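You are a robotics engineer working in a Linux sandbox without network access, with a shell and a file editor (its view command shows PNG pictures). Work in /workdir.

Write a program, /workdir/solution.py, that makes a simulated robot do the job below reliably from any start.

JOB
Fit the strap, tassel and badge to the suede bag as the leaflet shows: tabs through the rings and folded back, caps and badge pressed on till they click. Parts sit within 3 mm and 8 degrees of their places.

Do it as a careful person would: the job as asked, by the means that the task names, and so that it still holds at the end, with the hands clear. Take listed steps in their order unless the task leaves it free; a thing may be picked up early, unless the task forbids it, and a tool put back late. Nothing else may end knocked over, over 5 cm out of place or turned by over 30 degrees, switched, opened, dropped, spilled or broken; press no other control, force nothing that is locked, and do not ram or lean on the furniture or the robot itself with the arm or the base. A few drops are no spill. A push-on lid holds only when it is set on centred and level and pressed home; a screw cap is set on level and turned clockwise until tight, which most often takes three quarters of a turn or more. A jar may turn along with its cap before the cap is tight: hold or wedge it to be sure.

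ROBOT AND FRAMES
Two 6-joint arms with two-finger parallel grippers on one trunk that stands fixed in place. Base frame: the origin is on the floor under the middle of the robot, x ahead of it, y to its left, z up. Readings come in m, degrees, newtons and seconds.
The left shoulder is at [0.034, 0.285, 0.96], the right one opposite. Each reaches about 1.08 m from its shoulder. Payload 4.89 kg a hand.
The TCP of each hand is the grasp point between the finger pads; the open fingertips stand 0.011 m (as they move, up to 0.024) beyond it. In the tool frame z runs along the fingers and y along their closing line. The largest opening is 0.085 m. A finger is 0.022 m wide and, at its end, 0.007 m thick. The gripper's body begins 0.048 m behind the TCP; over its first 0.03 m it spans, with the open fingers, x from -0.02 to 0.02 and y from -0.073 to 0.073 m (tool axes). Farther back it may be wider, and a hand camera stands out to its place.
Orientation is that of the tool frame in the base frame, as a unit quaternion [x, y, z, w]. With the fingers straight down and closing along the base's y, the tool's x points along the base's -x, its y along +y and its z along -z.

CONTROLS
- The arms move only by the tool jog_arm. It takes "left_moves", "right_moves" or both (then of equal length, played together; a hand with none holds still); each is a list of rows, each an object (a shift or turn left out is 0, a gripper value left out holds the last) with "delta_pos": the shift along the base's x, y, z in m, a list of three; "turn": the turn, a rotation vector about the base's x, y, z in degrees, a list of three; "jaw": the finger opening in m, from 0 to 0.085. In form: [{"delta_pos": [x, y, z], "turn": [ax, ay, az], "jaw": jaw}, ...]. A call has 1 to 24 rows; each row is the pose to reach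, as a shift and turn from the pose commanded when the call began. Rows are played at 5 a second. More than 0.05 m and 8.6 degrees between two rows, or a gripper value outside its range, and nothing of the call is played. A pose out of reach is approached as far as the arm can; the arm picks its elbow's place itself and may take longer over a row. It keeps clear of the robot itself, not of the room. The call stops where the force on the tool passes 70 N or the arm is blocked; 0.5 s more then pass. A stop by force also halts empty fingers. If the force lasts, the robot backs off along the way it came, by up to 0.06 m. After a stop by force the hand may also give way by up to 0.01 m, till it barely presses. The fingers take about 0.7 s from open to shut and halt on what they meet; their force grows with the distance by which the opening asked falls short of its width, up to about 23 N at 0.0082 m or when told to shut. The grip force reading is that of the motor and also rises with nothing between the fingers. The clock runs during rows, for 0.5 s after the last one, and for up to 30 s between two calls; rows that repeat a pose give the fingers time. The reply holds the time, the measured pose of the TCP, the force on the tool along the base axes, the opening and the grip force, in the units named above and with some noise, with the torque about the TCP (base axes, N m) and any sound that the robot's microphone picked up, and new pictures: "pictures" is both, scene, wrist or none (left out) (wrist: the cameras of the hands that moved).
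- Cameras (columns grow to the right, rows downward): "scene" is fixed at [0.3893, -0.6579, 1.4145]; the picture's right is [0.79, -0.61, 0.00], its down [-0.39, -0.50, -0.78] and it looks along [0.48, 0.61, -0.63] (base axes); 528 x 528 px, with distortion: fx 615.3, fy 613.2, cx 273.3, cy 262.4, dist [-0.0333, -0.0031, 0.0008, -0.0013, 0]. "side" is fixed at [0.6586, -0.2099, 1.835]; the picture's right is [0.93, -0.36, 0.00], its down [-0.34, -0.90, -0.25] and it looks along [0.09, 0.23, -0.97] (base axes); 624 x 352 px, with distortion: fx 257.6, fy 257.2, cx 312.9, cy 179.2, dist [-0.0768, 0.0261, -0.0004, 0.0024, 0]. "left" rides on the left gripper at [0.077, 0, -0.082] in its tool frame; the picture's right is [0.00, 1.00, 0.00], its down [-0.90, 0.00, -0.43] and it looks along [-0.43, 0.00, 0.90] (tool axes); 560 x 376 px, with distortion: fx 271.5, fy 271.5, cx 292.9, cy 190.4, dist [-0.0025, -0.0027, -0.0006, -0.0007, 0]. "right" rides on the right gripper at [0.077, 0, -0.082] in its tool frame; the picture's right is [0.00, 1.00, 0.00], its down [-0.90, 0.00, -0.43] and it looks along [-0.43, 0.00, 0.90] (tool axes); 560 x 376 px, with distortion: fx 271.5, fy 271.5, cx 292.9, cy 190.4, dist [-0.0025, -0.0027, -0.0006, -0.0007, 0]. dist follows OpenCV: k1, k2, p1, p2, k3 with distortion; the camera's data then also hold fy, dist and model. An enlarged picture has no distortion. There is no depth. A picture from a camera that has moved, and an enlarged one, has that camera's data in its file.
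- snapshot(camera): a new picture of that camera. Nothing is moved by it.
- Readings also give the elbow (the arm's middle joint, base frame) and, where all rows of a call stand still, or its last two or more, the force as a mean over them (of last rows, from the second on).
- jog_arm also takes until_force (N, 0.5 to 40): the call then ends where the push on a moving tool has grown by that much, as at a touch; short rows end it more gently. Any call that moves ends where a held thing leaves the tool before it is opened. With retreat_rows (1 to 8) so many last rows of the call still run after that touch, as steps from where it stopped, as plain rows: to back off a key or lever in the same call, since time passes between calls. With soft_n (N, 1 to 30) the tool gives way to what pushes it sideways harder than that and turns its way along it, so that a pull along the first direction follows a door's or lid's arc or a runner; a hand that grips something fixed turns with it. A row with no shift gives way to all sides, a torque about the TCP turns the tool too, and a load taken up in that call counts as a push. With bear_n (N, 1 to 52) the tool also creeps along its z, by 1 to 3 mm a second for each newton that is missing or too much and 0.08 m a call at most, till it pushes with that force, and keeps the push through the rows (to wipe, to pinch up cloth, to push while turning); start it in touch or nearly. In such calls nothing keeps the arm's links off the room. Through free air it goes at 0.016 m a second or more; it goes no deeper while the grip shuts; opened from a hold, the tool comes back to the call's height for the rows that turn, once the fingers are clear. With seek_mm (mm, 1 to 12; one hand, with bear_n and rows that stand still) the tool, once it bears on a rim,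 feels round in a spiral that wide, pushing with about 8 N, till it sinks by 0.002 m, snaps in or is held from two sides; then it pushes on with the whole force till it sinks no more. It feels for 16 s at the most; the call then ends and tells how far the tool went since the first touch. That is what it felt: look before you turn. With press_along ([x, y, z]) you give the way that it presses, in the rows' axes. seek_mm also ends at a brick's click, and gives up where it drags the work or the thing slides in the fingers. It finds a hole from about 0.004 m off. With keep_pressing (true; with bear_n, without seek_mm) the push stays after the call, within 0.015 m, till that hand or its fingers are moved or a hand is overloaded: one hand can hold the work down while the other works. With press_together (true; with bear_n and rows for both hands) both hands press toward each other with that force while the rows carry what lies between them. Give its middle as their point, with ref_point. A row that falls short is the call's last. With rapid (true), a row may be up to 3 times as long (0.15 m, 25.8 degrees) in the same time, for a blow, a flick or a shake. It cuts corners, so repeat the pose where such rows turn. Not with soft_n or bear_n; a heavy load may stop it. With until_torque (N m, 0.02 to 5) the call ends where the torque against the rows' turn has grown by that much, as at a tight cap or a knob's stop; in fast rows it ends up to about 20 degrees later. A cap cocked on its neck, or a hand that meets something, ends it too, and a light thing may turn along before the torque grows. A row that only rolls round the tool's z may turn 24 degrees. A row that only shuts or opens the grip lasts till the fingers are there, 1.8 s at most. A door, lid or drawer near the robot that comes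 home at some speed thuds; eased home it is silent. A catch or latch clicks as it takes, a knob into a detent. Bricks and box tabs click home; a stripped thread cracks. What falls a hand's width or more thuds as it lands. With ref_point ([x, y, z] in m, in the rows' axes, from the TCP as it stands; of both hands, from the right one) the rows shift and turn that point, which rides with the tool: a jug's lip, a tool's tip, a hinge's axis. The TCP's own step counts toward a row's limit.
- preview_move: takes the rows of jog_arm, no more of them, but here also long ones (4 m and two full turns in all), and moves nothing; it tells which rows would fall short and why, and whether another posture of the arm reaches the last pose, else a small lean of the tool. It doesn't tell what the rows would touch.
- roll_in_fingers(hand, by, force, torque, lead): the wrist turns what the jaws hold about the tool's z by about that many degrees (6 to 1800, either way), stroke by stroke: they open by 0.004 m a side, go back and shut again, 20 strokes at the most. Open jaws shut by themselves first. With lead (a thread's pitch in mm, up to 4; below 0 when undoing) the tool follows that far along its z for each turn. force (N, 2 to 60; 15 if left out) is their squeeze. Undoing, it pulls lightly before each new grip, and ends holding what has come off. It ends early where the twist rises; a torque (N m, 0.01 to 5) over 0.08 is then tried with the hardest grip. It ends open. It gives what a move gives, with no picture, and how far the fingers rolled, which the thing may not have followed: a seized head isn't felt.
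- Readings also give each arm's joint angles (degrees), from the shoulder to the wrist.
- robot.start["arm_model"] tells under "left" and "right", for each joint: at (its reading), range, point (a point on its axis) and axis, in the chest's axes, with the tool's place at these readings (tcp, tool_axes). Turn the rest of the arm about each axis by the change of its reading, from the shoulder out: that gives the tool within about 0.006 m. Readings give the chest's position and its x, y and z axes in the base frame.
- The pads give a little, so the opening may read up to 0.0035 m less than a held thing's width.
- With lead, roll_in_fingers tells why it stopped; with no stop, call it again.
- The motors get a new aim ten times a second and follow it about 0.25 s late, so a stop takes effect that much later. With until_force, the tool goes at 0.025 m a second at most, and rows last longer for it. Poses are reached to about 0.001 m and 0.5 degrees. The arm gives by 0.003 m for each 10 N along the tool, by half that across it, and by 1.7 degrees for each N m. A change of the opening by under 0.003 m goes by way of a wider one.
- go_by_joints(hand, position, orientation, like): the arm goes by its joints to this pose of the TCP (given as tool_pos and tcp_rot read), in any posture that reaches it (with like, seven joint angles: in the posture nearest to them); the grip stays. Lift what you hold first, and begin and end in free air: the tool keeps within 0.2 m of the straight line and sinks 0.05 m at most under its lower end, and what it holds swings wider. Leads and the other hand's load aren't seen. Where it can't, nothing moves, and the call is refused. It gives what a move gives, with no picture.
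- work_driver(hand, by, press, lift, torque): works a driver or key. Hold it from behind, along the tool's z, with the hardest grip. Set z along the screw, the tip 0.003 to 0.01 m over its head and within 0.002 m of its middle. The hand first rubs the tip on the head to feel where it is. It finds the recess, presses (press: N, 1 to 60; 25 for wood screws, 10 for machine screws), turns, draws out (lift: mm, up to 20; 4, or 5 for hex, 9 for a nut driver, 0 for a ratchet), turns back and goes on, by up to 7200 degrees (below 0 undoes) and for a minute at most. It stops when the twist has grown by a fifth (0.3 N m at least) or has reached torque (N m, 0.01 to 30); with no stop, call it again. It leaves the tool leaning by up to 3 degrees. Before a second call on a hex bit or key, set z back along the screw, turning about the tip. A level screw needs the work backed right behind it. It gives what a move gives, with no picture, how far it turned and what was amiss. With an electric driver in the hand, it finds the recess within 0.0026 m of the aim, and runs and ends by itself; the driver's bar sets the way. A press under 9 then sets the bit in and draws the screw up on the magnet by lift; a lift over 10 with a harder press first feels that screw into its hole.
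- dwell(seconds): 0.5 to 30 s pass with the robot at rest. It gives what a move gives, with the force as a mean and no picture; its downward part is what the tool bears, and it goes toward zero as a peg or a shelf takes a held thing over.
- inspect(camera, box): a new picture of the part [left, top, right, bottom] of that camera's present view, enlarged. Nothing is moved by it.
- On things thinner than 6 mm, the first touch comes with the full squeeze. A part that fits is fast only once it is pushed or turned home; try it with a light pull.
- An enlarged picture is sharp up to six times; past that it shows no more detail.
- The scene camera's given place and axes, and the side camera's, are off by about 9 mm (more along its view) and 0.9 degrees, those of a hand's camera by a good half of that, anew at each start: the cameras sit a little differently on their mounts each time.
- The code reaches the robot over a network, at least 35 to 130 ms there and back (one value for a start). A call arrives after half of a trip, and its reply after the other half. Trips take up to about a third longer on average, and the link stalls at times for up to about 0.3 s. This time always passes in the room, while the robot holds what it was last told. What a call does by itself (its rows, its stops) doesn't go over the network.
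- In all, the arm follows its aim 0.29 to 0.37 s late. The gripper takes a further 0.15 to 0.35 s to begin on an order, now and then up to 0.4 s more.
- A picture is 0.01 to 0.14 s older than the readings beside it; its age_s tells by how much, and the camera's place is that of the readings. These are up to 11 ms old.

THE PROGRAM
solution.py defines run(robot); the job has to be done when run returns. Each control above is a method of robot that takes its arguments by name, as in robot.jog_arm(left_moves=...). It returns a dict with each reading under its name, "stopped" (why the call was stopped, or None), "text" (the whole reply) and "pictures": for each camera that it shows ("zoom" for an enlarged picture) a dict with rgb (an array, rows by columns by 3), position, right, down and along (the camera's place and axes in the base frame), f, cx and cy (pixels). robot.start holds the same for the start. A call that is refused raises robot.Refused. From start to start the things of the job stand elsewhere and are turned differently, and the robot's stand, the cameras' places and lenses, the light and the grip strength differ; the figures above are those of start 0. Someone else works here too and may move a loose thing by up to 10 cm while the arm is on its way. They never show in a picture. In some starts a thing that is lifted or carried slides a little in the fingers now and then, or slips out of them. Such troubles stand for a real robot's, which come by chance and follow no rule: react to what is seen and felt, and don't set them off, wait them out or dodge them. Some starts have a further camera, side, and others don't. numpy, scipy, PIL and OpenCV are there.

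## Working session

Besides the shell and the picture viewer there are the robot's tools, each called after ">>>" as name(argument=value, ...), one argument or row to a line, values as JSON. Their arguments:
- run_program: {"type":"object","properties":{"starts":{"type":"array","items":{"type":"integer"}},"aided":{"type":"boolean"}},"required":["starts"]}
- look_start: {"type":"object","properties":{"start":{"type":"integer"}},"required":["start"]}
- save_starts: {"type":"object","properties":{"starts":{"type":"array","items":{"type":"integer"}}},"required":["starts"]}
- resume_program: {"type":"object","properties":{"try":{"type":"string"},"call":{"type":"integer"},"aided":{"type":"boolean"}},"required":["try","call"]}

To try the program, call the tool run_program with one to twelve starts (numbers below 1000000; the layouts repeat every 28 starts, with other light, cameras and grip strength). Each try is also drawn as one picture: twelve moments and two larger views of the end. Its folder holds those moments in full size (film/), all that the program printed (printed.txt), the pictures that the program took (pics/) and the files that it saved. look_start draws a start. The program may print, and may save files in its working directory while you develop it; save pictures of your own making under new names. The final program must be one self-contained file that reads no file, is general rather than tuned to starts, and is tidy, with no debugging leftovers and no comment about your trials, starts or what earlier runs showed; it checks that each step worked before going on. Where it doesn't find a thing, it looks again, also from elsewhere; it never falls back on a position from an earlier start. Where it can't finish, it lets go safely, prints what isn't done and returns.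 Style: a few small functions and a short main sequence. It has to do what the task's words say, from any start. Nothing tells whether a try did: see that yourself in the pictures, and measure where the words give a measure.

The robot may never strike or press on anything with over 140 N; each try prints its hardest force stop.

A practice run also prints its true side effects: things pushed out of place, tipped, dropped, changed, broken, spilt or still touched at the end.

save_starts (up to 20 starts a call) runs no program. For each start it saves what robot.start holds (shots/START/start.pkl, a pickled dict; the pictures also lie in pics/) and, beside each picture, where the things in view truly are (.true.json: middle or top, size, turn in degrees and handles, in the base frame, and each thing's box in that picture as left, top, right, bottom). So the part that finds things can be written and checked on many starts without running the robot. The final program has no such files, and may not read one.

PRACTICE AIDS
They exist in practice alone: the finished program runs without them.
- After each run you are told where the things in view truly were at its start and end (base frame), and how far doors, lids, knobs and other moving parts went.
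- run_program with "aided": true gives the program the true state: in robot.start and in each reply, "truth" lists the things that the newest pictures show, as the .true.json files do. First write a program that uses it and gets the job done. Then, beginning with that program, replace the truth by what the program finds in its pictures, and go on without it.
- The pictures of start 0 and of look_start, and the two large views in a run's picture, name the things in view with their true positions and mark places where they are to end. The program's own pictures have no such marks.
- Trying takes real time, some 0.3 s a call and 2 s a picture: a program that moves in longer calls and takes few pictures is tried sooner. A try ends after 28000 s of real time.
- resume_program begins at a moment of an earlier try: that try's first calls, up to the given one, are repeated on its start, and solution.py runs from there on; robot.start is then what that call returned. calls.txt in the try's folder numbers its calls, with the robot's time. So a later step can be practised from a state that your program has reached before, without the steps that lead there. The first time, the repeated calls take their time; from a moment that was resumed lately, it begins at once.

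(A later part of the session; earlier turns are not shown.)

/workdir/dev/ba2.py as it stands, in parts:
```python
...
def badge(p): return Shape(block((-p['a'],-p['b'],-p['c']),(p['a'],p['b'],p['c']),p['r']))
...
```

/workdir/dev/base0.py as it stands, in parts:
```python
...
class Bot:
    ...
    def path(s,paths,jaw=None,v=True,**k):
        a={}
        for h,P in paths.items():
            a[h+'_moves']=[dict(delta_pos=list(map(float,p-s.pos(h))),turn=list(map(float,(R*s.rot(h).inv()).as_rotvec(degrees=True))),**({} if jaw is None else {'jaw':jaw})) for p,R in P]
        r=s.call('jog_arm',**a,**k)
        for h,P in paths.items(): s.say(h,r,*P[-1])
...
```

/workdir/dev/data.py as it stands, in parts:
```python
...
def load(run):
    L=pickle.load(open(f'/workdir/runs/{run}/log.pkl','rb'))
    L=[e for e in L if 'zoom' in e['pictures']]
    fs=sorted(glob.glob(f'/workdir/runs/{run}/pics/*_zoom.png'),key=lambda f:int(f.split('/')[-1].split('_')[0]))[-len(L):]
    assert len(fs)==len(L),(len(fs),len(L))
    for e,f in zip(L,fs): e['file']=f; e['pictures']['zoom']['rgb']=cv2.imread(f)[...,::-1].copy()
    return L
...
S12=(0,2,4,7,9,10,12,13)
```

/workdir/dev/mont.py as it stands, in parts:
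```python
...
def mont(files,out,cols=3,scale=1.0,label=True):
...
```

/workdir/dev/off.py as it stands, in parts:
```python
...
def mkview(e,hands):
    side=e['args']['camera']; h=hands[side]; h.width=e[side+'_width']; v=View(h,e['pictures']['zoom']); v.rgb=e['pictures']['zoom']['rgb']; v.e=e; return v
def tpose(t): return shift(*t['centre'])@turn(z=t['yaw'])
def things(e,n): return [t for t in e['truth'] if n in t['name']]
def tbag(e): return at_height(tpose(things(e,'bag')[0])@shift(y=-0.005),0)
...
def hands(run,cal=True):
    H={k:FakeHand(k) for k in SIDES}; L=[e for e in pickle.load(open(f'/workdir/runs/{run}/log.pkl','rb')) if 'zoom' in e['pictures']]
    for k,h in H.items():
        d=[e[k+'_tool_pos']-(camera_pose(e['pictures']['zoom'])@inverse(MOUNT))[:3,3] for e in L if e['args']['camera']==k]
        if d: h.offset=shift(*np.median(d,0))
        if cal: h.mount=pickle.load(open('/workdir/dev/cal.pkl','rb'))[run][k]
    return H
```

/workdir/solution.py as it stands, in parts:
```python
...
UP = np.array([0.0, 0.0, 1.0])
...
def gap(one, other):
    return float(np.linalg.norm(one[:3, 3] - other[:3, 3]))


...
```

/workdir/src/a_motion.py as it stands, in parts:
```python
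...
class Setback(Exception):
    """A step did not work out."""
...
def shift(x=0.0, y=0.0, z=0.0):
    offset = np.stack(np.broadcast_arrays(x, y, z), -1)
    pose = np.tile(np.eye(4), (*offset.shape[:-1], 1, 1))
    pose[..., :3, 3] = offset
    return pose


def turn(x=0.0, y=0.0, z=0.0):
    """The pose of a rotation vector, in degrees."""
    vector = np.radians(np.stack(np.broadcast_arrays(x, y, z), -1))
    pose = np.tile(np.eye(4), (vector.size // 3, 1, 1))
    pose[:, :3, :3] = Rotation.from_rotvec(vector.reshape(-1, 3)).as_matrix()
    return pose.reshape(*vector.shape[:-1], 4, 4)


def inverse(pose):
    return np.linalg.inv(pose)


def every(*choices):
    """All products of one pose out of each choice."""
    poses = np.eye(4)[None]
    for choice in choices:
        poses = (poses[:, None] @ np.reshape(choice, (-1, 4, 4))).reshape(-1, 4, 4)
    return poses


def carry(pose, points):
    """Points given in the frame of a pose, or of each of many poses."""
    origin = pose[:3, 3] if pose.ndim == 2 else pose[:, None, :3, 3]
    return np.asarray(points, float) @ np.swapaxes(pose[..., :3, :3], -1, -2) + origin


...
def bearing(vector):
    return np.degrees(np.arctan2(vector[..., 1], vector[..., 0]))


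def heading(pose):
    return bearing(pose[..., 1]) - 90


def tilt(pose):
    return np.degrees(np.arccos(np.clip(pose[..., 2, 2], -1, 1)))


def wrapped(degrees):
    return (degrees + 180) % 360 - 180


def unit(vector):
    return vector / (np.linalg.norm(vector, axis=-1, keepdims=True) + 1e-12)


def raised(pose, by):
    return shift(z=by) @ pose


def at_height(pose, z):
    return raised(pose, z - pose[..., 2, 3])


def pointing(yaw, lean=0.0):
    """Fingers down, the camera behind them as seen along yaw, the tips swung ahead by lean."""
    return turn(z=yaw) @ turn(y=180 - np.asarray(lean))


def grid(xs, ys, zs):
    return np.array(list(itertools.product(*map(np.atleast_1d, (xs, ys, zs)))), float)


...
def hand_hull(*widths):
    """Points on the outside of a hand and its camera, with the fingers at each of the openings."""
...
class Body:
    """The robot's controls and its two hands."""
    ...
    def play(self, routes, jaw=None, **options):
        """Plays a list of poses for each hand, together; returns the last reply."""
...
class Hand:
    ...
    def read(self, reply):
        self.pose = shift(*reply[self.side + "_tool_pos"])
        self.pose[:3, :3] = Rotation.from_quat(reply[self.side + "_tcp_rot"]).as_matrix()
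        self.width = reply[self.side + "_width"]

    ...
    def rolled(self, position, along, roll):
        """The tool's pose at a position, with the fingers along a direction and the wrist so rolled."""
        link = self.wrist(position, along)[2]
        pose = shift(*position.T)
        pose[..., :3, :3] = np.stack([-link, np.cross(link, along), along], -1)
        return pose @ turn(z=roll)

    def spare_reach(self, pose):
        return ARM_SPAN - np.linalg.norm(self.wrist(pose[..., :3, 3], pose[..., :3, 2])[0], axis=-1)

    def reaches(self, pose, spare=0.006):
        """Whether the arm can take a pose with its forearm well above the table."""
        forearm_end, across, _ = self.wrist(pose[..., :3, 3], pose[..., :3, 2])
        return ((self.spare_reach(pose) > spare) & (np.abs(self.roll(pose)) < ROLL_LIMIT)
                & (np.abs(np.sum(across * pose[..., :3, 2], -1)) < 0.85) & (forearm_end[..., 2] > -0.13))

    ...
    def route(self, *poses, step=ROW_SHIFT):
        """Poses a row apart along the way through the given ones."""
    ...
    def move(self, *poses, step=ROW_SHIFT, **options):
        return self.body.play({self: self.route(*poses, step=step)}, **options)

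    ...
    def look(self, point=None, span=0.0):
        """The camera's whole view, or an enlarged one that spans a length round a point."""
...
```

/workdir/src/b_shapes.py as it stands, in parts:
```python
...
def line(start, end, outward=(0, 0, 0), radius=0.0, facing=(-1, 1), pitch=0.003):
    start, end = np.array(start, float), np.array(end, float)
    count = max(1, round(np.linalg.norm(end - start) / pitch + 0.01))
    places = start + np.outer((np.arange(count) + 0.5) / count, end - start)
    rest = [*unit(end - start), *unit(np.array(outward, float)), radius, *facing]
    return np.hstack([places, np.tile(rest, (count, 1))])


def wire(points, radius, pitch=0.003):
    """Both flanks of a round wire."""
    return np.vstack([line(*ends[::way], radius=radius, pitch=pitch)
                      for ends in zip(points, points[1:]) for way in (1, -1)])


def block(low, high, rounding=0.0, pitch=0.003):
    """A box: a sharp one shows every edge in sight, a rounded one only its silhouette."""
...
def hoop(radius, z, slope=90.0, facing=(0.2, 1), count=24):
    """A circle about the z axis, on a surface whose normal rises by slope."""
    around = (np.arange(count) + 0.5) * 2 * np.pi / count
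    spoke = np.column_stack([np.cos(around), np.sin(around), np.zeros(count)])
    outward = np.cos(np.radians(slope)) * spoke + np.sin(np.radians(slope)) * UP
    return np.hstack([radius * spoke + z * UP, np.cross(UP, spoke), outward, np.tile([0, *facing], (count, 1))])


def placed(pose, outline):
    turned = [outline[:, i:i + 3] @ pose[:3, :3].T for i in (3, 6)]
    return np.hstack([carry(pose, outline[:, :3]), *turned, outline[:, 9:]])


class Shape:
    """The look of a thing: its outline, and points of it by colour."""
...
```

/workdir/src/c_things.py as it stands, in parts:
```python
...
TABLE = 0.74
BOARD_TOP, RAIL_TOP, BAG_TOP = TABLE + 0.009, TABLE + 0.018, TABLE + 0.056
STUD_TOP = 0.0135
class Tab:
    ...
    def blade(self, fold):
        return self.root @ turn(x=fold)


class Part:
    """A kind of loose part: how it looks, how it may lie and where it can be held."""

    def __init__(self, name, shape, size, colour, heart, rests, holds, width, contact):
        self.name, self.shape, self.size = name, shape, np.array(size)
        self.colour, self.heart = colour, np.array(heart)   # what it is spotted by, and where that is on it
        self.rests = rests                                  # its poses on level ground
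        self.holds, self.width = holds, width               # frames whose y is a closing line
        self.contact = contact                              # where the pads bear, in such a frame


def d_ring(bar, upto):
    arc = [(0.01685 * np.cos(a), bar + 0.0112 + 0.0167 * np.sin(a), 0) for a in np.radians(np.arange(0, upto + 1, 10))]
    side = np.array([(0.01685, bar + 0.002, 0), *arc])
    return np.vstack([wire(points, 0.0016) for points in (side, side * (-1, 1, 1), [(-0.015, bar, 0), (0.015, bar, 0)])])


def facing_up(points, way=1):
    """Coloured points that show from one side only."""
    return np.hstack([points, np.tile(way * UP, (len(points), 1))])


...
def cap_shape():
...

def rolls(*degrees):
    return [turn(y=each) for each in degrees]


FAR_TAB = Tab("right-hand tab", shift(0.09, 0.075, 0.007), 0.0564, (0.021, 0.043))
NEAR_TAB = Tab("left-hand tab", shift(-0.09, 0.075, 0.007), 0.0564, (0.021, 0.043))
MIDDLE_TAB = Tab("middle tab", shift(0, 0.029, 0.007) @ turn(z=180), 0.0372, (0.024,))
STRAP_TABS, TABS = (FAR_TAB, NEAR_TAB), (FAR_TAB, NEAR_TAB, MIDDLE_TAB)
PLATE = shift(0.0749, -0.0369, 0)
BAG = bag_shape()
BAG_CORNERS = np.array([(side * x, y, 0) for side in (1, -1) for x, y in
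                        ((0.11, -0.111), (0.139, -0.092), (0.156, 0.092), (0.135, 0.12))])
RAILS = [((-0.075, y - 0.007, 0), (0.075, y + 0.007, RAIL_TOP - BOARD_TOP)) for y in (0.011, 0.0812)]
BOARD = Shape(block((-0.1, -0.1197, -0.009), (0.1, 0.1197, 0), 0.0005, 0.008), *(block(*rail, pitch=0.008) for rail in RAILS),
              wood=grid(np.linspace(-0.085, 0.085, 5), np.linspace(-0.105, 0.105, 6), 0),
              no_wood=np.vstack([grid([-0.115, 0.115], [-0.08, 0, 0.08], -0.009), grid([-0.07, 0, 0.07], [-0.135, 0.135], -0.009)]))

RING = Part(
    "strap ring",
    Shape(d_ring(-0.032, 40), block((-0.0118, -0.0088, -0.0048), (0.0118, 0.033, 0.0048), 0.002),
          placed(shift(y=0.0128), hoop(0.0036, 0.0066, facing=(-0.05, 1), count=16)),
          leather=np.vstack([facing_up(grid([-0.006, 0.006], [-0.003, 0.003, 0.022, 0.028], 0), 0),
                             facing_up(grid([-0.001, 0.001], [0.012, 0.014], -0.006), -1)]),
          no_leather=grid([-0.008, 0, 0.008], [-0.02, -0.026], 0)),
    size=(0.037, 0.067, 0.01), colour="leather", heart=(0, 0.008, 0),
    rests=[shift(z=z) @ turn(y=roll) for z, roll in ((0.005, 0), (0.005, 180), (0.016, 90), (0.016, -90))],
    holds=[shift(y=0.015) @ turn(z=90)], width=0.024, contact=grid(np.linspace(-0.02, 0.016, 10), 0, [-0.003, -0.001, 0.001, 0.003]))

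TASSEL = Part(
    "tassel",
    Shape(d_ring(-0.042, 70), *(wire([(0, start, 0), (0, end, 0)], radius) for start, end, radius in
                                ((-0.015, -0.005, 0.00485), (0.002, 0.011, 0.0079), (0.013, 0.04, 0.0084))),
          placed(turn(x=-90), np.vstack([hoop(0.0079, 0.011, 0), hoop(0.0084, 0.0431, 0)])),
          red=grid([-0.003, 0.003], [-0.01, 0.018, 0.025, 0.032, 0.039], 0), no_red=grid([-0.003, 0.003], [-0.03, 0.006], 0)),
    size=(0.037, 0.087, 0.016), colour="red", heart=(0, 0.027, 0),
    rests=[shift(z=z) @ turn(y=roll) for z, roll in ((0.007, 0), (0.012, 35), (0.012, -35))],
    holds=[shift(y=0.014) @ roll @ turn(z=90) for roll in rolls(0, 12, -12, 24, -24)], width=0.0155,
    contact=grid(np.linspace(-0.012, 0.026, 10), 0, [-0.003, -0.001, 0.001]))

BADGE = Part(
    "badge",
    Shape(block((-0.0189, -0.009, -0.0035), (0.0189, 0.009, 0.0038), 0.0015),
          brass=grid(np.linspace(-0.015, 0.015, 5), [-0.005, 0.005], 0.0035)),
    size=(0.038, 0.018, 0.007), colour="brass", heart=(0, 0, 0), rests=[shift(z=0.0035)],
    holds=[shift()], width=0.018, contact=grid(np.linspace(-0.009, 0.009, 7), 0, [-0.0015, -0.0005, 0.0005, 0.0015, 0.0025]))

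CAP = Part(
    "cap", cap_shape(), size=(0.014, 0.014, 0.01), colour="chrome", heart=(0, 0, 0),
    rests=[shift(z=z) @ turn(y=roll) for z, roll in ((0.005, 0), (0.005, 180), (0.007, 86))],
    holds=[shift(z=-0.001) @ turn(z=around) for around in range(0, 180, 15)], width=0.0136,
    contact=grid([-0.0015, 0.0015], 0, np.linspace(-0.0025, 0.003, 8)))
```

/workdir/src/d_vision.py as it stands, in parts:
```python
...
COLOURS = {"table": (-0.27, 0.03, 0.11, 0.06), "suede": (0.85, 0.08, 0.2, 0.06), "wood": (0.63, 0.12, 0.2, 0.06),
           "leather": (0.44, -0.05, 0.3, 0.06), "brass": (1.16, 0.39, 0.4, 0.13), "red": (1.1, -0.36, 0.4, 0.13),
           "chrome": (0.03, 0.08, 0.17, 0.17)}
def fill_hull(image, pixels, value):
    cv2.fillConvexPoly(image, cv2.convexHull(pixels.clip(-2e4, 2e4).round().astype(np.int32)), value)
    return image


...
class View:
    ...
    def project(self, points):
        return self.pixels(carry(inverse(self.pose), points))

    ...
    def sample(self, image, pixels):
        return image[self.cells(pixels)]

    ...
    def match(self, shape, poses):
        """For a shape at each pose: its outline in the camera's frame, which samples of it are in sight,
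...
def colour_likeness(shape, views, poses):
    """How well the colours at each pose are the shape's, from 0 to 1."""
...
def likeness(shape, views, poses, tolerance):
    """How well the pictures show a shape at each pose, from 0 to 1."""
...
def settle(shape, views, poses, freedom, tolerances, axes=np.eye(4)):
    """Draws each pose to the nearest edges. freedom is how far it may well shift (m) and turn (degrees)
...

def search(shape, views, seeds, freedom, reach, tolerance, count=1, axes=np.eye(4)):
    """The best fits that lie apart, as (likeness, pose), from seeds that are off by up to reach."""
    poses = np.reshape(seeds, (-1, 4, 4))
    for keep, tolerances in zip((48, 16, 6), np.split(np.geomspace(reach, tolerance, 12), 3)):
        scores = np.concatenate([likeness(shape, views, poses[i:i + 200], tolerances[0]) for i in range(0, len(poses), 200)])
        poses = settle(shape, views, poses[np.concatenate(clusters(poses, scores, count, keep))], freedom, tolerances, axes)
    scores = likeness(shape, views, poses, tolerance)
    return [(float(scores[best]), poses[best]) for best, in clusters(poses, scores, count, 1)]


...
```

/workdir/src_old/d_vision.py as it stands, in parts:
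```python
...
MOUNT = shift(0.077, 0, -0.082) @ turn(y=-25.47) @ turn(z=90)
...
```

View /workdir/v/a.png

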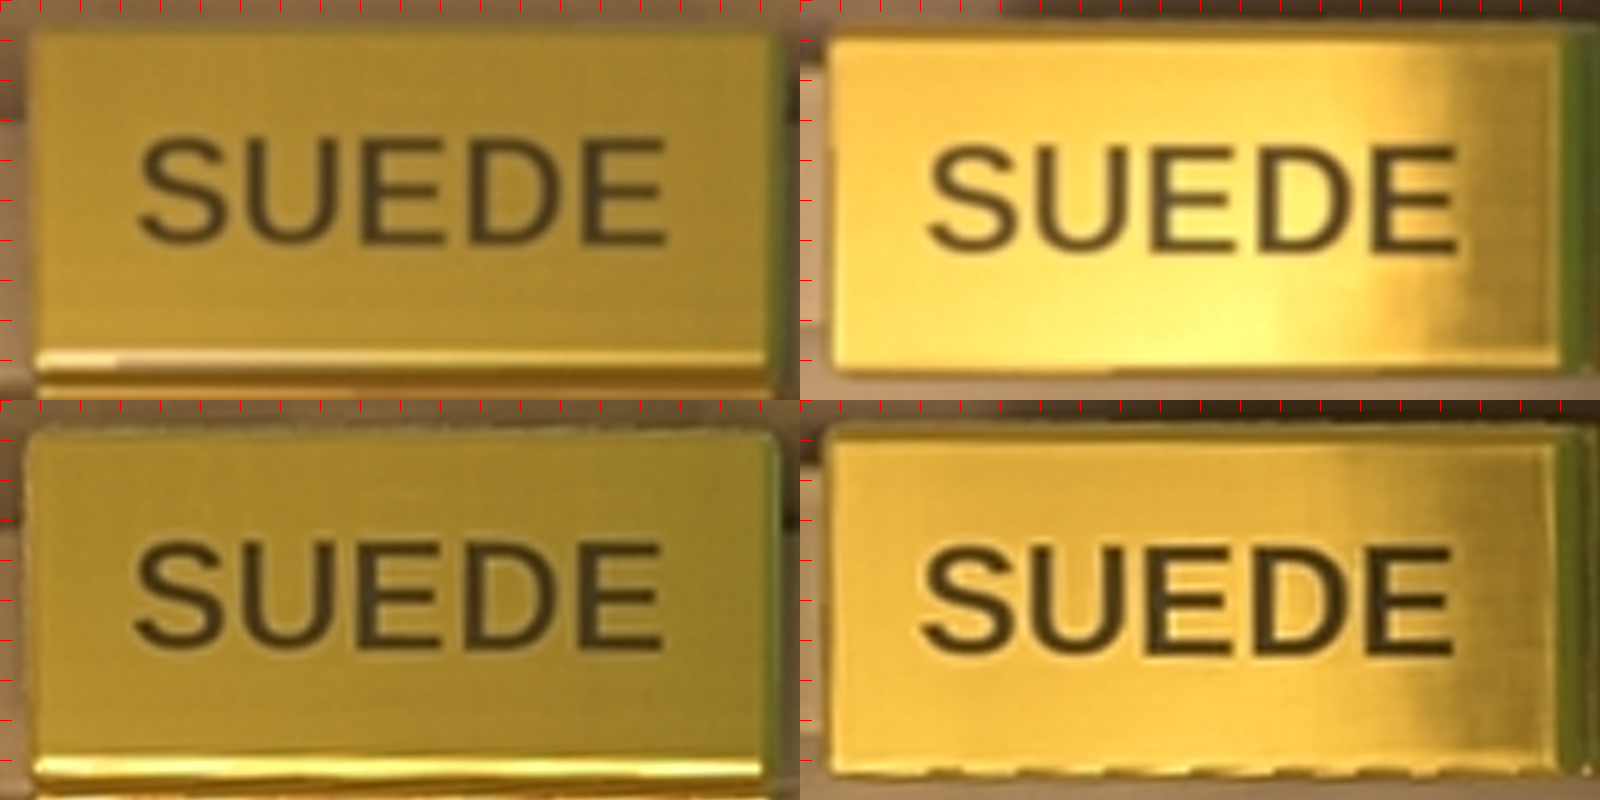

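```bash
cd /workdir && python - <<'E'
p='src/c_things.py'; s=open(p).read()
a=s.index('class Part:'); b=s.index('def d_ring')
s=s[:a]+'''# A hold: a frame whose y is the closing line, the width across it, and the points where the pads should bear.
Hold = namedtuple("Hold", "frame width contact")
# A kind of loose part: its look, points that enclose it, the colour it is spotted by and where that is on it,
# its poses on level ground, its holds, and the turns that leave it as it was.
Part = namedtuple("Part", "name shape hull colour heart rests holds twins")


class Seat:
    """The place of a part on the bag."""

    def __init__(self, name, part, pose, tab=None):
        self.name, self.part, self.pose, self.tab = name, part, pose, tab


'''+s[b:]
a=s.index('def rolls'); b=s.index('FAR_TAB = ')
s=s[:a]+'''def lettering(z):
    """The straight strokes of the word on the badge."""
    stems = [((x + side, -0.0015, z), (x + side, 0.002, z)) for x in (-0.0074, -0.0036, -0.0016, 0.00375, 0.0094)
             for side in (-0.00045, 0.00045)]
    bars = [((x, y + side, z), (x + 0.003, y + side, z)) for x in (-0.001, 0.01) for y in (-0.0023, 0, 0.0023)
            for side in (-0.0004, 0.0004)]
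    return np.vstack([line(*ends, UP, facing=(0.3, 1), pitch=0.0018) for ends in stems + bars])


def patch(length, low, high):
    return grid(np.linspace(-length / 2, length / 2, 5), 0, np.linspace(low, high, 6))


'''+s[b:]
a=s.index('RING = Part(')
s=s[:a]+'''RING = Part(
    "strap ring",
    Shape(d_ring(-0.032, 40), block((-0.0118, -0.0088, -0.0048), (0.0118, 0.033, 0.0048), 0.002),
          placed(shift(y=0.0128), hoop(0.0036, 0.0066, facing=(-0.05, 1), count=16)),
          leather=np.vstack([facing_up(grid([-0.006, 0.006], [-0.003, 0.003, 0.022, 0.028], 0), 0),
                             facing_up(grid([-0.001, 0.001], [0.012, 0.014], -0.006), -1)]),
          no_leather=grid([-0.008, 0, 0.008], [-0.02, -0.026], 0)),
    hull=np.vstack([grid([-0.0184, 0.0184], [-0.033, -0.02], 0), grid([-0.012, 0.012], [-0.008, 0.033], [-0.005, 0.005])]),
    colour="leather", heart=shift(y=0.012),
    rests=shift(z=[0.005, 0.005, 0.016, 0.016]) @ turn(y=[0, 180, 90, -90]),
    holds=[Hold(shift(y=0.015) @ turn(z=90), 0.024, patch(0.016, -0.003, 0.004)),
           Hold(shift(y=0.02) @ turn(y=90) @ turn(z=90), 0.011, patch(0.016, -0.005, 0.005))],
    twins=shift())

TASSEL = Part(
    "tassel",
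    Shape(d_ring(-0.042, 70), *(wire([(0, start, 0), (0, end, 0)], radius) for start, end, radius in
                                ((-0.015, -0.005, 0.00485), (0.002, 0.011, 0.0079), (0.013, 0.04, 0.0084))),
          placed(turn(x=-90), np.vstack([hoop(0.0079, 0.011, 0), hoop(0.0084, 0.0431, 0)])),
          red=grid([-0.003, 0.003], [-0.01, 0.018, 0.025, 0.032, 0.039], 0), no_red=grid([-0.003, 0.003], [-0.03, 0.006], 0)),
    hull=np.vstack([grid([-0.0184, 0.0184], [-0.043, -0.03], 0), grid([-0.007, 0.007], [0, 0.043], [-0.007, 0.007])]),
    colour="red", heart=shift(y=0.027),
    rests=shift(z=[0.007, 0.012, 0.012]) @ turn(y=[0, 35, -35]),
    holds=[Hold(shift(y=0.014) @ turn(y=roll) @ turn(z=90), 0.0155, patch(0.016, -0.003, 0.003)) for roll in (0, 20, -20)],
    twins=turn(y=[0, 180]))

BADGE = Part(
    "badge",
    Shape(block((-0.0189, -0.009, -0.0035), (0.0189, 0.009, 0.0038), 0.0012), lettering(0.0038),
          brass=grid(np.linspace(-0.015, 0.015, 5), [-0.005, 0.005], 0.002)),
    hull=grid([-0.019, 0.019], [-0.009, 0.009], [-0.0035, 0.0035]),
    colour="brass", heart=shift(),
    rests=shift(z=[0.0035, 0.0035, 0.009, 0.009]) @ turn(x=[0, 180, 90, -90]),
    holds=[Hold(shift(), 0.018, patch(0.016, -0.002, 0.003)), Hold(turn(z=90), 0.038, patch(0.008, -0.002, 0.002))],
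    twins=shift())

CAP = Part(
    "cap", cap_shape(),
    hull=np.vstack([hoop(radius, z, count=12)[:, :3] for radius, z in ((0.007, -0.005), (0.007, 0.002), (0.002, 0.005))]),
    colour="chrome", heart=shift(),
    rests=shift(z=[0.005, 0.005, 0.007]) @ turn(y=[0, 180, 86]),
    holds=[*(Hold(shift(z=-0.001) @ turn(z=around), 0.0136, patch(0.003, -0.003, 0.003)) for around in range(0, 180, 15)),
           Hold(turn(x=90), 0.01, patch(0.003, -0.002, 0.002))],
    twins=turn(z=np.arange(0, 360, 10)))

RING_SEATS = [Seat(f"strap ring on the {tab.name}", RING, tab.root @ shift(0, 0.0265, -0.002), tab) for tab in STRAP_TABS]
TASSEL_SEAT = Seat("tassel", TASSEL, MIDDLE_TAB.root @ shift(0, 0.0365, 0), MIDDLE_TAB)
CAP_SEATS = [Seat(f"cap {number} of the {tab.name}", CAP, raised(stud, 0.014))
             for tab in TABS for number, stud in enumerate(tab.studs, 1)]
BADGE_SEAT = Seat("badge", BADGE, raised(PLATE, 0.0045))
'''
open(p,'w').write(s)

p='src/d_vision.py'; s=open(p).read()
a=s.index('def search(')
s=s[:a]+'''def search(shape, views, seeds, freedom, reach, tolerance, axes=np.eye(4)):
    """The likeness and pose of the best fit, from seeds that are off by up to reach."""
    poses = np.reshape(seeds, (-1, 4, 4))
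    for keep, tolerances in zip((60, 20, 8), np.split(np.geomspace(reach, tolerance, 12), 3)):
        scores = np.concatenate([likeness(shape, views, batch, tolerances[0]) for batch in batches(poses, 200)])
        poses = settle(shape, views, poses[np.argsort(-scores)[:keep]], freedom, tolerances, axes)
    scores = likeness(shape, views, poses, tolerance)
    return scores.max(), poses[scores.argmax()]


def batches(items, size):
    return [items[first:first + size] for first in range(0, len(items), size)]


def scattered(poses, spread, step, heights=0.0):
    """Copies of poses, shifted over a square."""
    span = np.arange(-spread, spread + step / 2, step)
    return every(shift(*grid(span, span, heights).T), poses)
'''
open(p,'w').write(s)
E
rm src/e_finding.py
cat > src/e_bench.py <<'E'


# ---------------------------------------------------------------- the bench

CELL = 0.002
CELLS = np.stack(np.meshgrid(np.arange(0.4, 1.2, CELL), np.arange(-0.9, 0.9, CELL), TABLE, indexing="ij"), -1)[:, :, 0]
BOARD_CORNERS = grid([-0.1, 0.1], [-0.12, 0.12], 0)


def plan_pixels(points):
    """The columns and rows of points on a plan of the work area."""
    return (points[..., 1::-1] - CELLS[0, 0, 1::-1]) / CELL


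def on_plan(plan, points):
    column, row = np.moveaxis(plan_pixels(points) + 0.5, -1, 0).astype(int)
    return plan[row.clip(0, plan.shape[0] - 1), column.clip(0, plan.shape[1] - 1)]


def pile(heights, points):
    """Raises a plan of heights to the top of a convex thing."""
    covered = fill_hull(np.zeros(heights.shape, np.uint8), plan_pixels(points), 1) > 0
    heights[covered] = np.maximum(heights[covered], points[:, 2].max())


def widened(plan, margin):
    return cv2.dilate(plan, cv2.getStructuringElement(cv2.MORPH_ELLIPSE, (2 * round(margin / CELL) + 1,) * 2))


def depth_within(region):
    return cv2.distanceTransform(np.uint8(region), cv2.DIST_L2, 5) * CELL


def clearance(heights, poses, hull):
    """How far a thing at each pose is above a plan of heights."""
    poses = np.reshape(poses, (-1, 4, 4))
    lots = (carry(batch, hull) for batch in batches(poses, 500))
    return np.concatenate([[], *(np.min(points[..., 2] - on_plan(heights, points), 1) for points in lots)])


def colour_plan(views, colour, cells, hidden_by=()):
    """The most that any picture shows of a colour at each cell; -1 where none shows the cell."""
    plans = []
    for view in views:
        image = np.where(view.clear, view.colour(colour), -1).astype(np.float32)
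        for points in hidden_by:
            fill_hull(image, view.project(points), -1)
        plans.append(view.sample(image, view.project(cells)))
    return np.max(plans, 0)


def best_stretch(votes):
    sums = np.cumsum(votes)
    end = np.argmax(sums - np.minimum.accumulate(sums))
    return slice(end - np.argmin(sums[end::-1]), end + 1)


class Bench:
    """The robot, and what it knows of the table and of the work on it."""

    def __init__(self, robot):
        self.body = Body(robot)
        self.bag = self.board = None
        self.table = self.clutter = np.zeros(CELLS.shape[:2], bool)
        self.folds = dict.fromkeys(TABS, 0.0)
        self.filled = []

    def map_table(self, views):
        """Notes how far the table reaches, and where something other than bag and board lies on it."""
        hulls = [carry(self.board, 1.04 * BOARD_CORNERS), carry(self.bag, 1.04 * BAG_CORNERS), *map(self.tab_hull, TABS)]
        blue = colour_plan(views, "table", CELLS, [np.vstack([hull, hull * (1, 1, 0) + TABLE * UP]) for hull in hulls])
        votes = (blue >= 0) * (blue - 0.45)
        front = best_stretch(votes[:, np.abs(CELLS[0, :, 1]) < 0.55].sum(1)).start
        self.table = np.zeros_like(self.table)
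        self.table[front:, best_stretch(votes[front:front + 150].sum(0))] = True
        other = (depth_within(self.table) > 0.006) & (blue >= 0) & (blue < 0.5)
        self.clutter = ndimage.binary_opening(other, np.ones((2, 2)))

    def tab_hull(self, tab):
        return carry(self.bag @ tab.blade(self.folds[tab]), grid([-0.013, 0.013], [-0.006, 0.0014], [0, tab.length]))

    def ground(self):
        """A plan of the heights of what a part may lie on."""
        heights = np.full(CELLS.shape[:2], TABLE, np.float32)
        for corners in (BOARD_CORNERS, *(grid(*np.transpose(rail)) for rail in RAILS)):
            pile(heights, carry(self.board, corners))
        pile(heights, carry(self.bag, BAG_CORNERS))
        return heights

    def obstacles(self, margin, but=None):
        """A plan of the heights of what the hands must not strike. Broad clutter is taken to be tall."""
        heights = np.maximum(self.ground(), TABLE + (2 * (depth_within(self.clutter) - 0.02)).clip(0, 0.3))
        for tab in TABS:
            pile(heights, self.tab_hull(tab))
            for stud in tab.studs:
                pile(heights, carry(self.bag @ stud, [STUD_TOP * UP]))
        for seat in self.filled:
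            if seat is not but:
                pile(heights, carry(self.bag @ seat.pose, seat.part.hull * (1, 1, 1 if seat.tab is None else 0.3)))
        return widened(heights, margin)

    def room(self):
        """A plan of how far bare table reaches round each cell."""
        return depth_within(self.table & ~self.clutter & (self.ground() < TABLE + 0.001))


# ---------------------------------------------------------------- getting about

def way_over(bench, hand, goal, headroom):
    """Rows to a pose in free air that pass over everything, no higher than they need be."""
    rows = np.array([hand.pose, *hand.route(goal, step=0.035)])
    hull = hand_hull(hand.width, 0.045)
    if hand.load:
        hull = np.vstack([hull, carry(inverse(hand.load.grip), hand.load.part.hull)])
    level = rows[:, 2, 3] + (headroom - clearance(bench.obstacles(0.03), rows, hull)).clip(0)
    rows = at_height(rows, np.minimum(np.maximum.accumulate(level), np.maximum.accumulate(level[::-1])[::-1]))
    rows[:, :3, 3] += (0.005 - hand.spare_reach(rows)).clip(0)[:, None] * 1.2 * unit((hand.base - rows[:, :3, 3]) * (1, 1, 0))
    return hand.route(*rows, goal)


def travel(bench, hand, goal, jaw=None, headroom=0.018):
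    park(bench, [other for other in bench.body.hands if other is not hand and gap(other.pose, other.rest) > 0.03])
    expect_arrival(hand, bench.body.play({hand: way_over(bench, hand, goal, headroom)}, jaw), goal)


def expect_arrival(hand, reply, goal):
    if hand.load and hand.width < hand.load.width - 0.004:
        raise Setback(f"the {hand.load.part.name} slipped out of the fingers")
    if reply["stopped"] or gap(hand.pose, goal) > 0.012:
        raise Setback(f"the {hand.side} hand did not get through: {reply['stopped']}")


def park(bench, hands):
    """Takes hands up and aside, where their cameras overlook the table."""
    if hands:
        bench.body.play({hand: hand.route(at_height(hand.pose, max(hand.pose[2, 3], 0.92)), hand.rest) for hand in hands}, WIDEST)


def viewpoint(bench, hand, point, distance, roll=None, lean=0):
    """A pose from which the hand's camera sees a point, as near to a roll of the wrist and a lean as may be."""
    leans, rolls, backs = grid(np.arange(0, 51, 5), np.arange(-160, 161, 20), distance + np.array([0, 0.04, 0.1, 0.2])).T
    along = pointing(bearing(point - hand.base), leans)[:, :3, 2]
    poses = hand.rolled(point - backs[:, None] * along, along, rolls)
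    cost = np.abs(leans - lean) + 0.5 * np.abs(rolls - (hand.roll(hand.pose) if roll is None else roll)) + 400 * backs
    free = hand.reaches(poses, 0.012) & (clearance(bench.obstacles(0.02), poses, hand_hull(hand.width, WIDEST)) > 0.015)
    return poses[np.argmin(cost + 1e4 * ~free)]
E
cat > src/f_finding.py <<'E'


# ---------------------------------------------------------------- finding the bag

FLAT, LOOSE, FREE = (0.01, 0.01, 0.0001, 0, 0, 10), (0.01, 0.01, 0.003, 6, 6, 10), (0.02, 0.02, 0.02, 3, 3, 5)
LEAST_LIKENESS = 0.3


def find_flat(shape, views, colour, z):
    """The likeness and pose of a large thing that lies level with its top at height z."""
    cells = CELLS[::8, ::8] + (z - TABLE) * UP
    plan = cv2.GaussianBlur(colour_plan(views, colour, cells).clip(0), (0, 0), 3)
    peaks = plan == ndimage.maximum_filter(plan, 7)
    middles = cells[peaks][np.argsort(-plan[peaks])[:3]]
    seeds = scattered(every(shift(*middles.T), turn(z=np.arange(0, 360, 12))), 0.06, 0.015)
    seeds = seeds[np.argsort(-colour_likeness(shape, views, seeds))[:200]]
    score, pose = max((search(shape, [view], seeds, (0.02, 0.02, 0.005, 0.5, 0.5, 10), 0.012, 0.001) for view in views),
                      key=lambda fit: fit[0] * likeness(shape, views, fit[1], 0.01)[0])
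    return score, shift(*pose[:2, 3], z) @ turn(z=heading(pose))


def balance_colours(view):
    """Takes the camera's colour cast from the table."""
    view.hand.cast = np.median(view.tints[(view.colour("table") > 0.15) & (view.tints[..., 0] < 0)], 0) - COLOURS["table"][:2]
    view.maps.clear()


def survey(bench):
    """Overlooks the table with both hands, and finds the bag and the board."""
    park(bench, bench.body.hands)
    views = [hand.look() for hand in bench.body.hands]
    for view in views:
        balance_colours(view)
    for hand in (*bench.body.hands, None):
        bag_score, bag = find_flat(BAG, views, "suede", BAG_TOP)
        board_score, board = find_flat(BOARD, views, "wood", BOARD_TOP)
        if min(bag_score, board_score) > LEAST_LIKENESS:
            bench.bag, bench.board = bag, board
            bench.map_table(views)
            return
        if hand:
            hand.move(shift(0.05, -0.25 * hand.sign) @ hand.rest)
            views.append(hand.look())
            park(bench, [hand])
    raise Setback("the bag or the board is not to be seen")


def calibrate(bench, hand):
    """Learns how the camera sits on the hand, from views of the bag with the wrist rolled three ways."""
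    views, fits = [], []
    for roll, lean in ((-120, 0), (0, 20), (120, 0)):
        travel(bench, hand, viewpoint(bench, hand, carry(bench.bag, (0, 0.02, 0)), 0.14, roll, lean), WIDEST)
        views.append(hand.look())
        fits.append(search(BAG, views[-1:], scattered(bench.bag, 0.016, 0.008, [-0.008, 0, 0.008]), FREE, 0.006, 0.0004))
    edges = [view.match(BAG, pose[None]) for view, (_, pose) in zip(views, fits)]
    points = [carry(inverse(pose) @ view.pose, rim[0]) for view, (_, pose), (rim, *_) in zip(views, fits, edges)]

    def poses(values):
        return MOUNT @ shift(*values[:3] / 100) @ turn(*values[3:6]), bench.bag @ shift(*values[6:8] / 10) @ turn(z=10 * values[8])

    def misses(values):
        mount, bag = poses(values)
        return np.concatenate([values, *(
            (np.sum(planes * carry(inverse(view.tool @ mount) @ bag, rim), -1) * weights / 0.001)[shown & (miss < 0.0006)]
            for view, rim, (_, shown, planes, weights, miss) in zip(views, points, edges))])

    before = hand.mount
    hand.mount, bag = poses(least_squares(misses, np.zeros(9)).x)
    if min(likeness(BAG, [view], bag, 0.0005)[0] / max(score, 0.4) for view, (score, _) in zip(views, fits)) < 0.75:
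        hand.mount = before
        raise Setback("the views of the bag do not agree")
    bench.bag = bag


def track_bag(bench, view):
    """Brings the bag's pose and the folds of its tabs up to date."""
    score, pose = search(BAG, [view], scattered(bench.bag, 0.006, 0.006), (0.01, 0.01, 0, 0, 0, 3), 0.004, 0.0004)
    if score < 0.8 * LEAST_LIKENESS:
        raise Setback("the bag is not where it was")
    bench.bag = pose


def measure_fold(bench, view, tab):
    folds = np.arange(-28, 91, 1.0)
    bench.folds[tab] = folds[np.argmax(likeness(tab.shape, [view], bench.bag @ tab.blade(folds), 0.0005))]
    return bench.folds[tab]


# ---------------------------------------------------------------- finding parts

def size_of(part):
    return 2 * np.linalg.norm(part.hull, axis=1).max()


def spots(bench, view, part):
    """Points of the ground where a picture shows the colour of a loose part, the likeliest first."""
    ground = bench.ground()
    cells = np.dstack([CELLS[..., :2], ground])
    plan = colour_plan([view], part.colour, cells + 0.007 * UP).clip(0)
    plan = cv2.GaussianBlur(plan, (0, 0), 1.7)
    plan -= cv2.morphologyEx(plan, cv2.MORPH_OPEN, np.ones((17, 17)))
    plan *= bench.table & (CELLS[..., 0] < 1.08) & (widened(depth_within(bench.clutter), 0.05) < 0.045)
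    for seat in bench.filled:
        fill_hull(plan, plan_pixels(carry(bench.bag @ seat.pose, 1.4 * seat.part.hull)), 0)
    ridge = (plan > 0.1) & (plan > 0.9 * widened(plan, 0.006))
    points = cells[ridge][np.argsort(-(plan - (widened(ground, 0.01) > RAIL_TOP + 0.01))[ridge])]
    chosen = []
    while len(points):
        chosen.append(points[0])
        points = points[np.linalg.norm(points - points[0], axis=1) > 0.005]
    return np.reshape(chosen, (-1, 3))


def fit_lying(bench, part, views, points, more=()):
    """The likeness and pose of the best fit of a part that lies over one of some points of the ground."""
    yaws = turn(z=np.arange(0, 360, 15 if part is not CAP else 30))
    seeds = np.array([*every(shift(*points.T), yaws, part.rests, inverse(part.heart)), *more])
    pixel = np.linalg.norm(views[-1].pose[:3, 3] - points[0]) / views[-1].focal
    return search(part.shape, views, seeds, FLAT if part is CAP else LOOSE, 0.004, max(0.0003, pixel))


def lookouts(hand):
    places = ((0.78, 0.12, 1.1, 5), (0.78, 0.56, 1.1, 5), (0.95, 0.3, 1.02, 25), (0.72, -0.1, 1.05, 0))
    return [hand.rest, *(shift(x, y * hand.sign, z) @ pointing(0, lean) for x, y, z, lean in places)]


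def sightings(bench, hand, part):
    """Yields the likeness and pose of each loose part of a kind that the hand's camera shows from where it is."""
    points = spots(bench, hand.look(), part)
    for _ in range(10):
        if not len(points):
            return
        near = np.linalg.norm(points - points[0], axis=1) < 0.01 + size_of(part)
        view = hand.look(points[0], 0.04 + 2.6 * size_of(part))
        here, points = points[near], points[~near]
        while len(here):
            score, pose = fit_lying(bench, part, [view], here)
            if score < LEAST_LIKENESS:
                break
            yield score, pose
            here, points = (rest[np.linalg.norm(rest - (pose @ part.heart)[:3, 3], axis=1) > 0.012 + 0.25 * size_of(part)]
                            for rest in (here, points))
E
cat > /tmp/t.py <<'E'
import sys; sys.path.insert(0,'dev')
from off import *
def err(P,T): return ((P-T)[:2,3]*1000).round(1).tolist(),round(wrapped(heading(P)-heading(T)),1)
ims=[]
for s in S12:
    r=f'012_start{s}'; L=load(r); H=hands(r,s not in(10,13)); V=[mkview(e,H) for e in L if e['tag']=='survey1']
    for v in V: balance_colours(v)
    t=time.time(); sc,P=find_flat(BAG,V,'suede',BAG_TOP); t1=time.time(); sb,Q=find_flat(BOARD,V,'wood',BOARD_TOP)
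    print(s,H['left'].cast,'bag',round(sc,2),*err(P,tbag(V[0].e)),'board',round(sb,2),*err(Q,tpose(things([e for e in L if things(e,'board')][0],'board')[0])),round(t1-t,2),round(time.time()-t1,2))
    b=Bench.__new__(Bench); b.bag=P; b.board=Q; b.table=np.zeros(CELLS.shape[:2],bool); b.folds=dict.fromkeys(TABS,0.); b.filled=[]
    t=time.time(); b.map_table(V); h=b.obstacles(0.002)
    im=np.dstack([np.uint8(((h-TABLE)*2500).clip(0,255)),b.clutter*np.uint8(255),b.table*np.uint8(120)])
    for part,side in((RING,'left'),(CAP,'right'),(TASSEL,'right'),(BADGE,'right')):
        pts=spots(b,V[side=='left'],part); W=[mkview(e,H) for e in L if e['tag']=='tile' and e['args']['camera']==side]; t=time.time()
        for p in pts: cv2.circle(im,tuple(plan_pixels(p).astype(int)),1,{'leather':(255,0,255),'chrome':(255,255,255),'red':(255,0,0),'brass':(255,255,0)}[part.colour],-1)
        if s in(10,13): continue
        T={tuple(t['centre']):t for v in W for t in things(v.e,part.name)}; o=[len(pts)]
        for i in range({'leather':3,'chrome':7}.get(part.colour,1)):
            if not len(pts): break
            sc,F=fit_lying(b,part,W,pts[:100]); pts=pts[np.linalg.norm(pts-(F@part.heart)[:3,3],axis=1)>0.012+.25*size_of(part)]
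            tt=min(T.values(),key=lambda t:np.linalg.norm(t['centre']-F[:3,3])); o.append(f"{sc:.2f}:{np.linalg.norm(tt['centre']-F[:3,3])*1000:.0f}mm t{tilt(F):.0f}/{tt['tilt']}")
        print('   ',part.name,*o,round(time.time()-t,2),sep=' | ')
    ims.append(im)
mont(ims,'v/a.png',2,1)
E
python /tmp/t.py
```

```text
0 [ 0.1028 -0.0281] bag 0.62 [-1.3, 0.4] 0.0 board 0.75 [1.2, -1.6] -0.1 0.35 0.2
    | strap ring | 530 | 0.77:0mm t3/0 | 0.39:90mm t96/0 | 0.44:336mm t167/0 | 2.19
    | cap | 285 | 0.60:1mm t0/0 | 0.53:0mm t0/0 | 0.35:11mm t0/0 | 0.38:2mm t0/87 | 0.40:95mm t0/0 | 0.31:73mm t86/0 | 0.31:4mm t0/85 | 2.19
    | tassel | 4 | 0.61:4mm t7/9 | 0.07
    | badge | 5 | 0.54:5mm t90/0 | 0.07
2 [0.0325 0.0024] bag 0.61 [-0.3, -0.3] 0.4 board 0.75 [0.1, -1.0] -0.3 0.32 0.2
    | strap ring | 520 | 0.53:6mm t171/0 | 0.45:338mm t172/0 | 0.40:53mm t92/0 | 2.14
    | cap | 342 | 0.59:1mm t0/0 | 0.60:1mm t180/180 | 0.52:2mm t180/0 | 0.56:0mm t0/0 | 0.53:0mm t0/0 | 0.50:118mm t0/180 | 0.31:434mm t86/0 | 2.17
    | tassel | 6 | 0.62:5mm t18/0 | 0.08
    | badge | 12 | 0.50:3mm t178/0 | 0.11
4 [0.0039 0.0114] bag 0.66 [-0.6, -0.2] -0.2 board 0.78 [1.8, -0.1] 0.2 0.32 0.2
    | strap ring | 436 | 0.69:2mm t8/0 | 0.55:6mm t88/98 | 0.44:44mm t94/0 | 2.1
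    | cap | 257 | 0.60:1mm t0/0 | 0.59:1mm t0/0 | 0.54:0mm t0/0 | 0.41:2mm t180/0 | 0.42:167mm t0/0 | 0.37:1mm t0/0 | 0.27:175mm t86/0 | 2.11
    | tassel | 5 | 0.72:1mm t3/0 | 0.07
    | badge | 11 | 0.64:4mm t103/0 | 0.1
7 [-0.0123  0.0215] bag 0.63 [0.3, 0.5] 0.2 board 0.79 [1.7, 0.0] -0.4 0.32 0.2
    | strap ring | 425 | 0.78:3mm t2/0 | 0.60:2mm t6/0 | 0.42:420mm t173/0 | 2.16
    | cap | 337 | 0.70:0mm t0/0 | 0.58:1mm t0/0 | 0.54:1mm t0/0 | 0.53:0mm t0/0 | 0.40:52mm t0/0 | 0.27:77mm t86/0 | 0.26:69mm t86/0 | 2.16
    | tassel | 5 | 0.62:1mm t4/0 | 0.08
    | badge | 23 | 0.55:13mm t175/0 | 0.16
9 [ 0.0083 -0.0031] bag 0.59 [0.1, 0.5] 0.1 board 0.68 [1.3, -2.0] -0.2 0.31 0.19
    | strap ring | 381 | 0.76:9mm t167/180 | 0.74:1mm t4/0 | 0.38:338mm t173/0 | 2.01
    | cap | 343 | 0.69:1mm t0/0 | 0.61:2mm t0/0 | 0.58:1mm t0/0 | 0.55:1mm t0/0 | 0.55:126mm t86/0 | 0.54:1mm t0/0 | 0.21:122mm t86/0 | 2.03
    | tassel | 9 | 0.77:2mm t2/0 | 0.09
    | badge | 11 | 0.54:2mm t178/0 | 0.1
10 [ 0.0313 -0.0014] bag 0.59 [1.0, -2.3] 0.4 board 0.65 [0.5, -2.6] 0.1 0.31 0.18
12 [-0.0928 -0.0266] bag 0.63 [-0.4, 0.4] -0.2 board 0.7 [-0.1, 0.5] -0.2 0.3 0.19
    | strap ring | 587 | 0.57:7mm t96/0 | 0.38:49mm t91/0 | 0.43:15mm t91/0 | 2.0
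    | cap | 373 | 0.66:1mm t0/0 | 0.65:0mm t0/0 | 0.63:1mm t0/0 | 0.59:0mm t180/180 | 0.45:134mm t0/180 | 0.29:3mm t86/85 | 0.29:120mm t86/0 | 2.04
    | tassel | 4 | 0.70:5mm t5/8 | 0.07
    | badge | 9 | 0.65:1mm t178/0 | 0.09
13 [-0.0321  0.0016] bag 0.65 [6.3, -7.6] -0.4 board 0.72 [2.3, -11.8] -0.3 0.3 0.18
```

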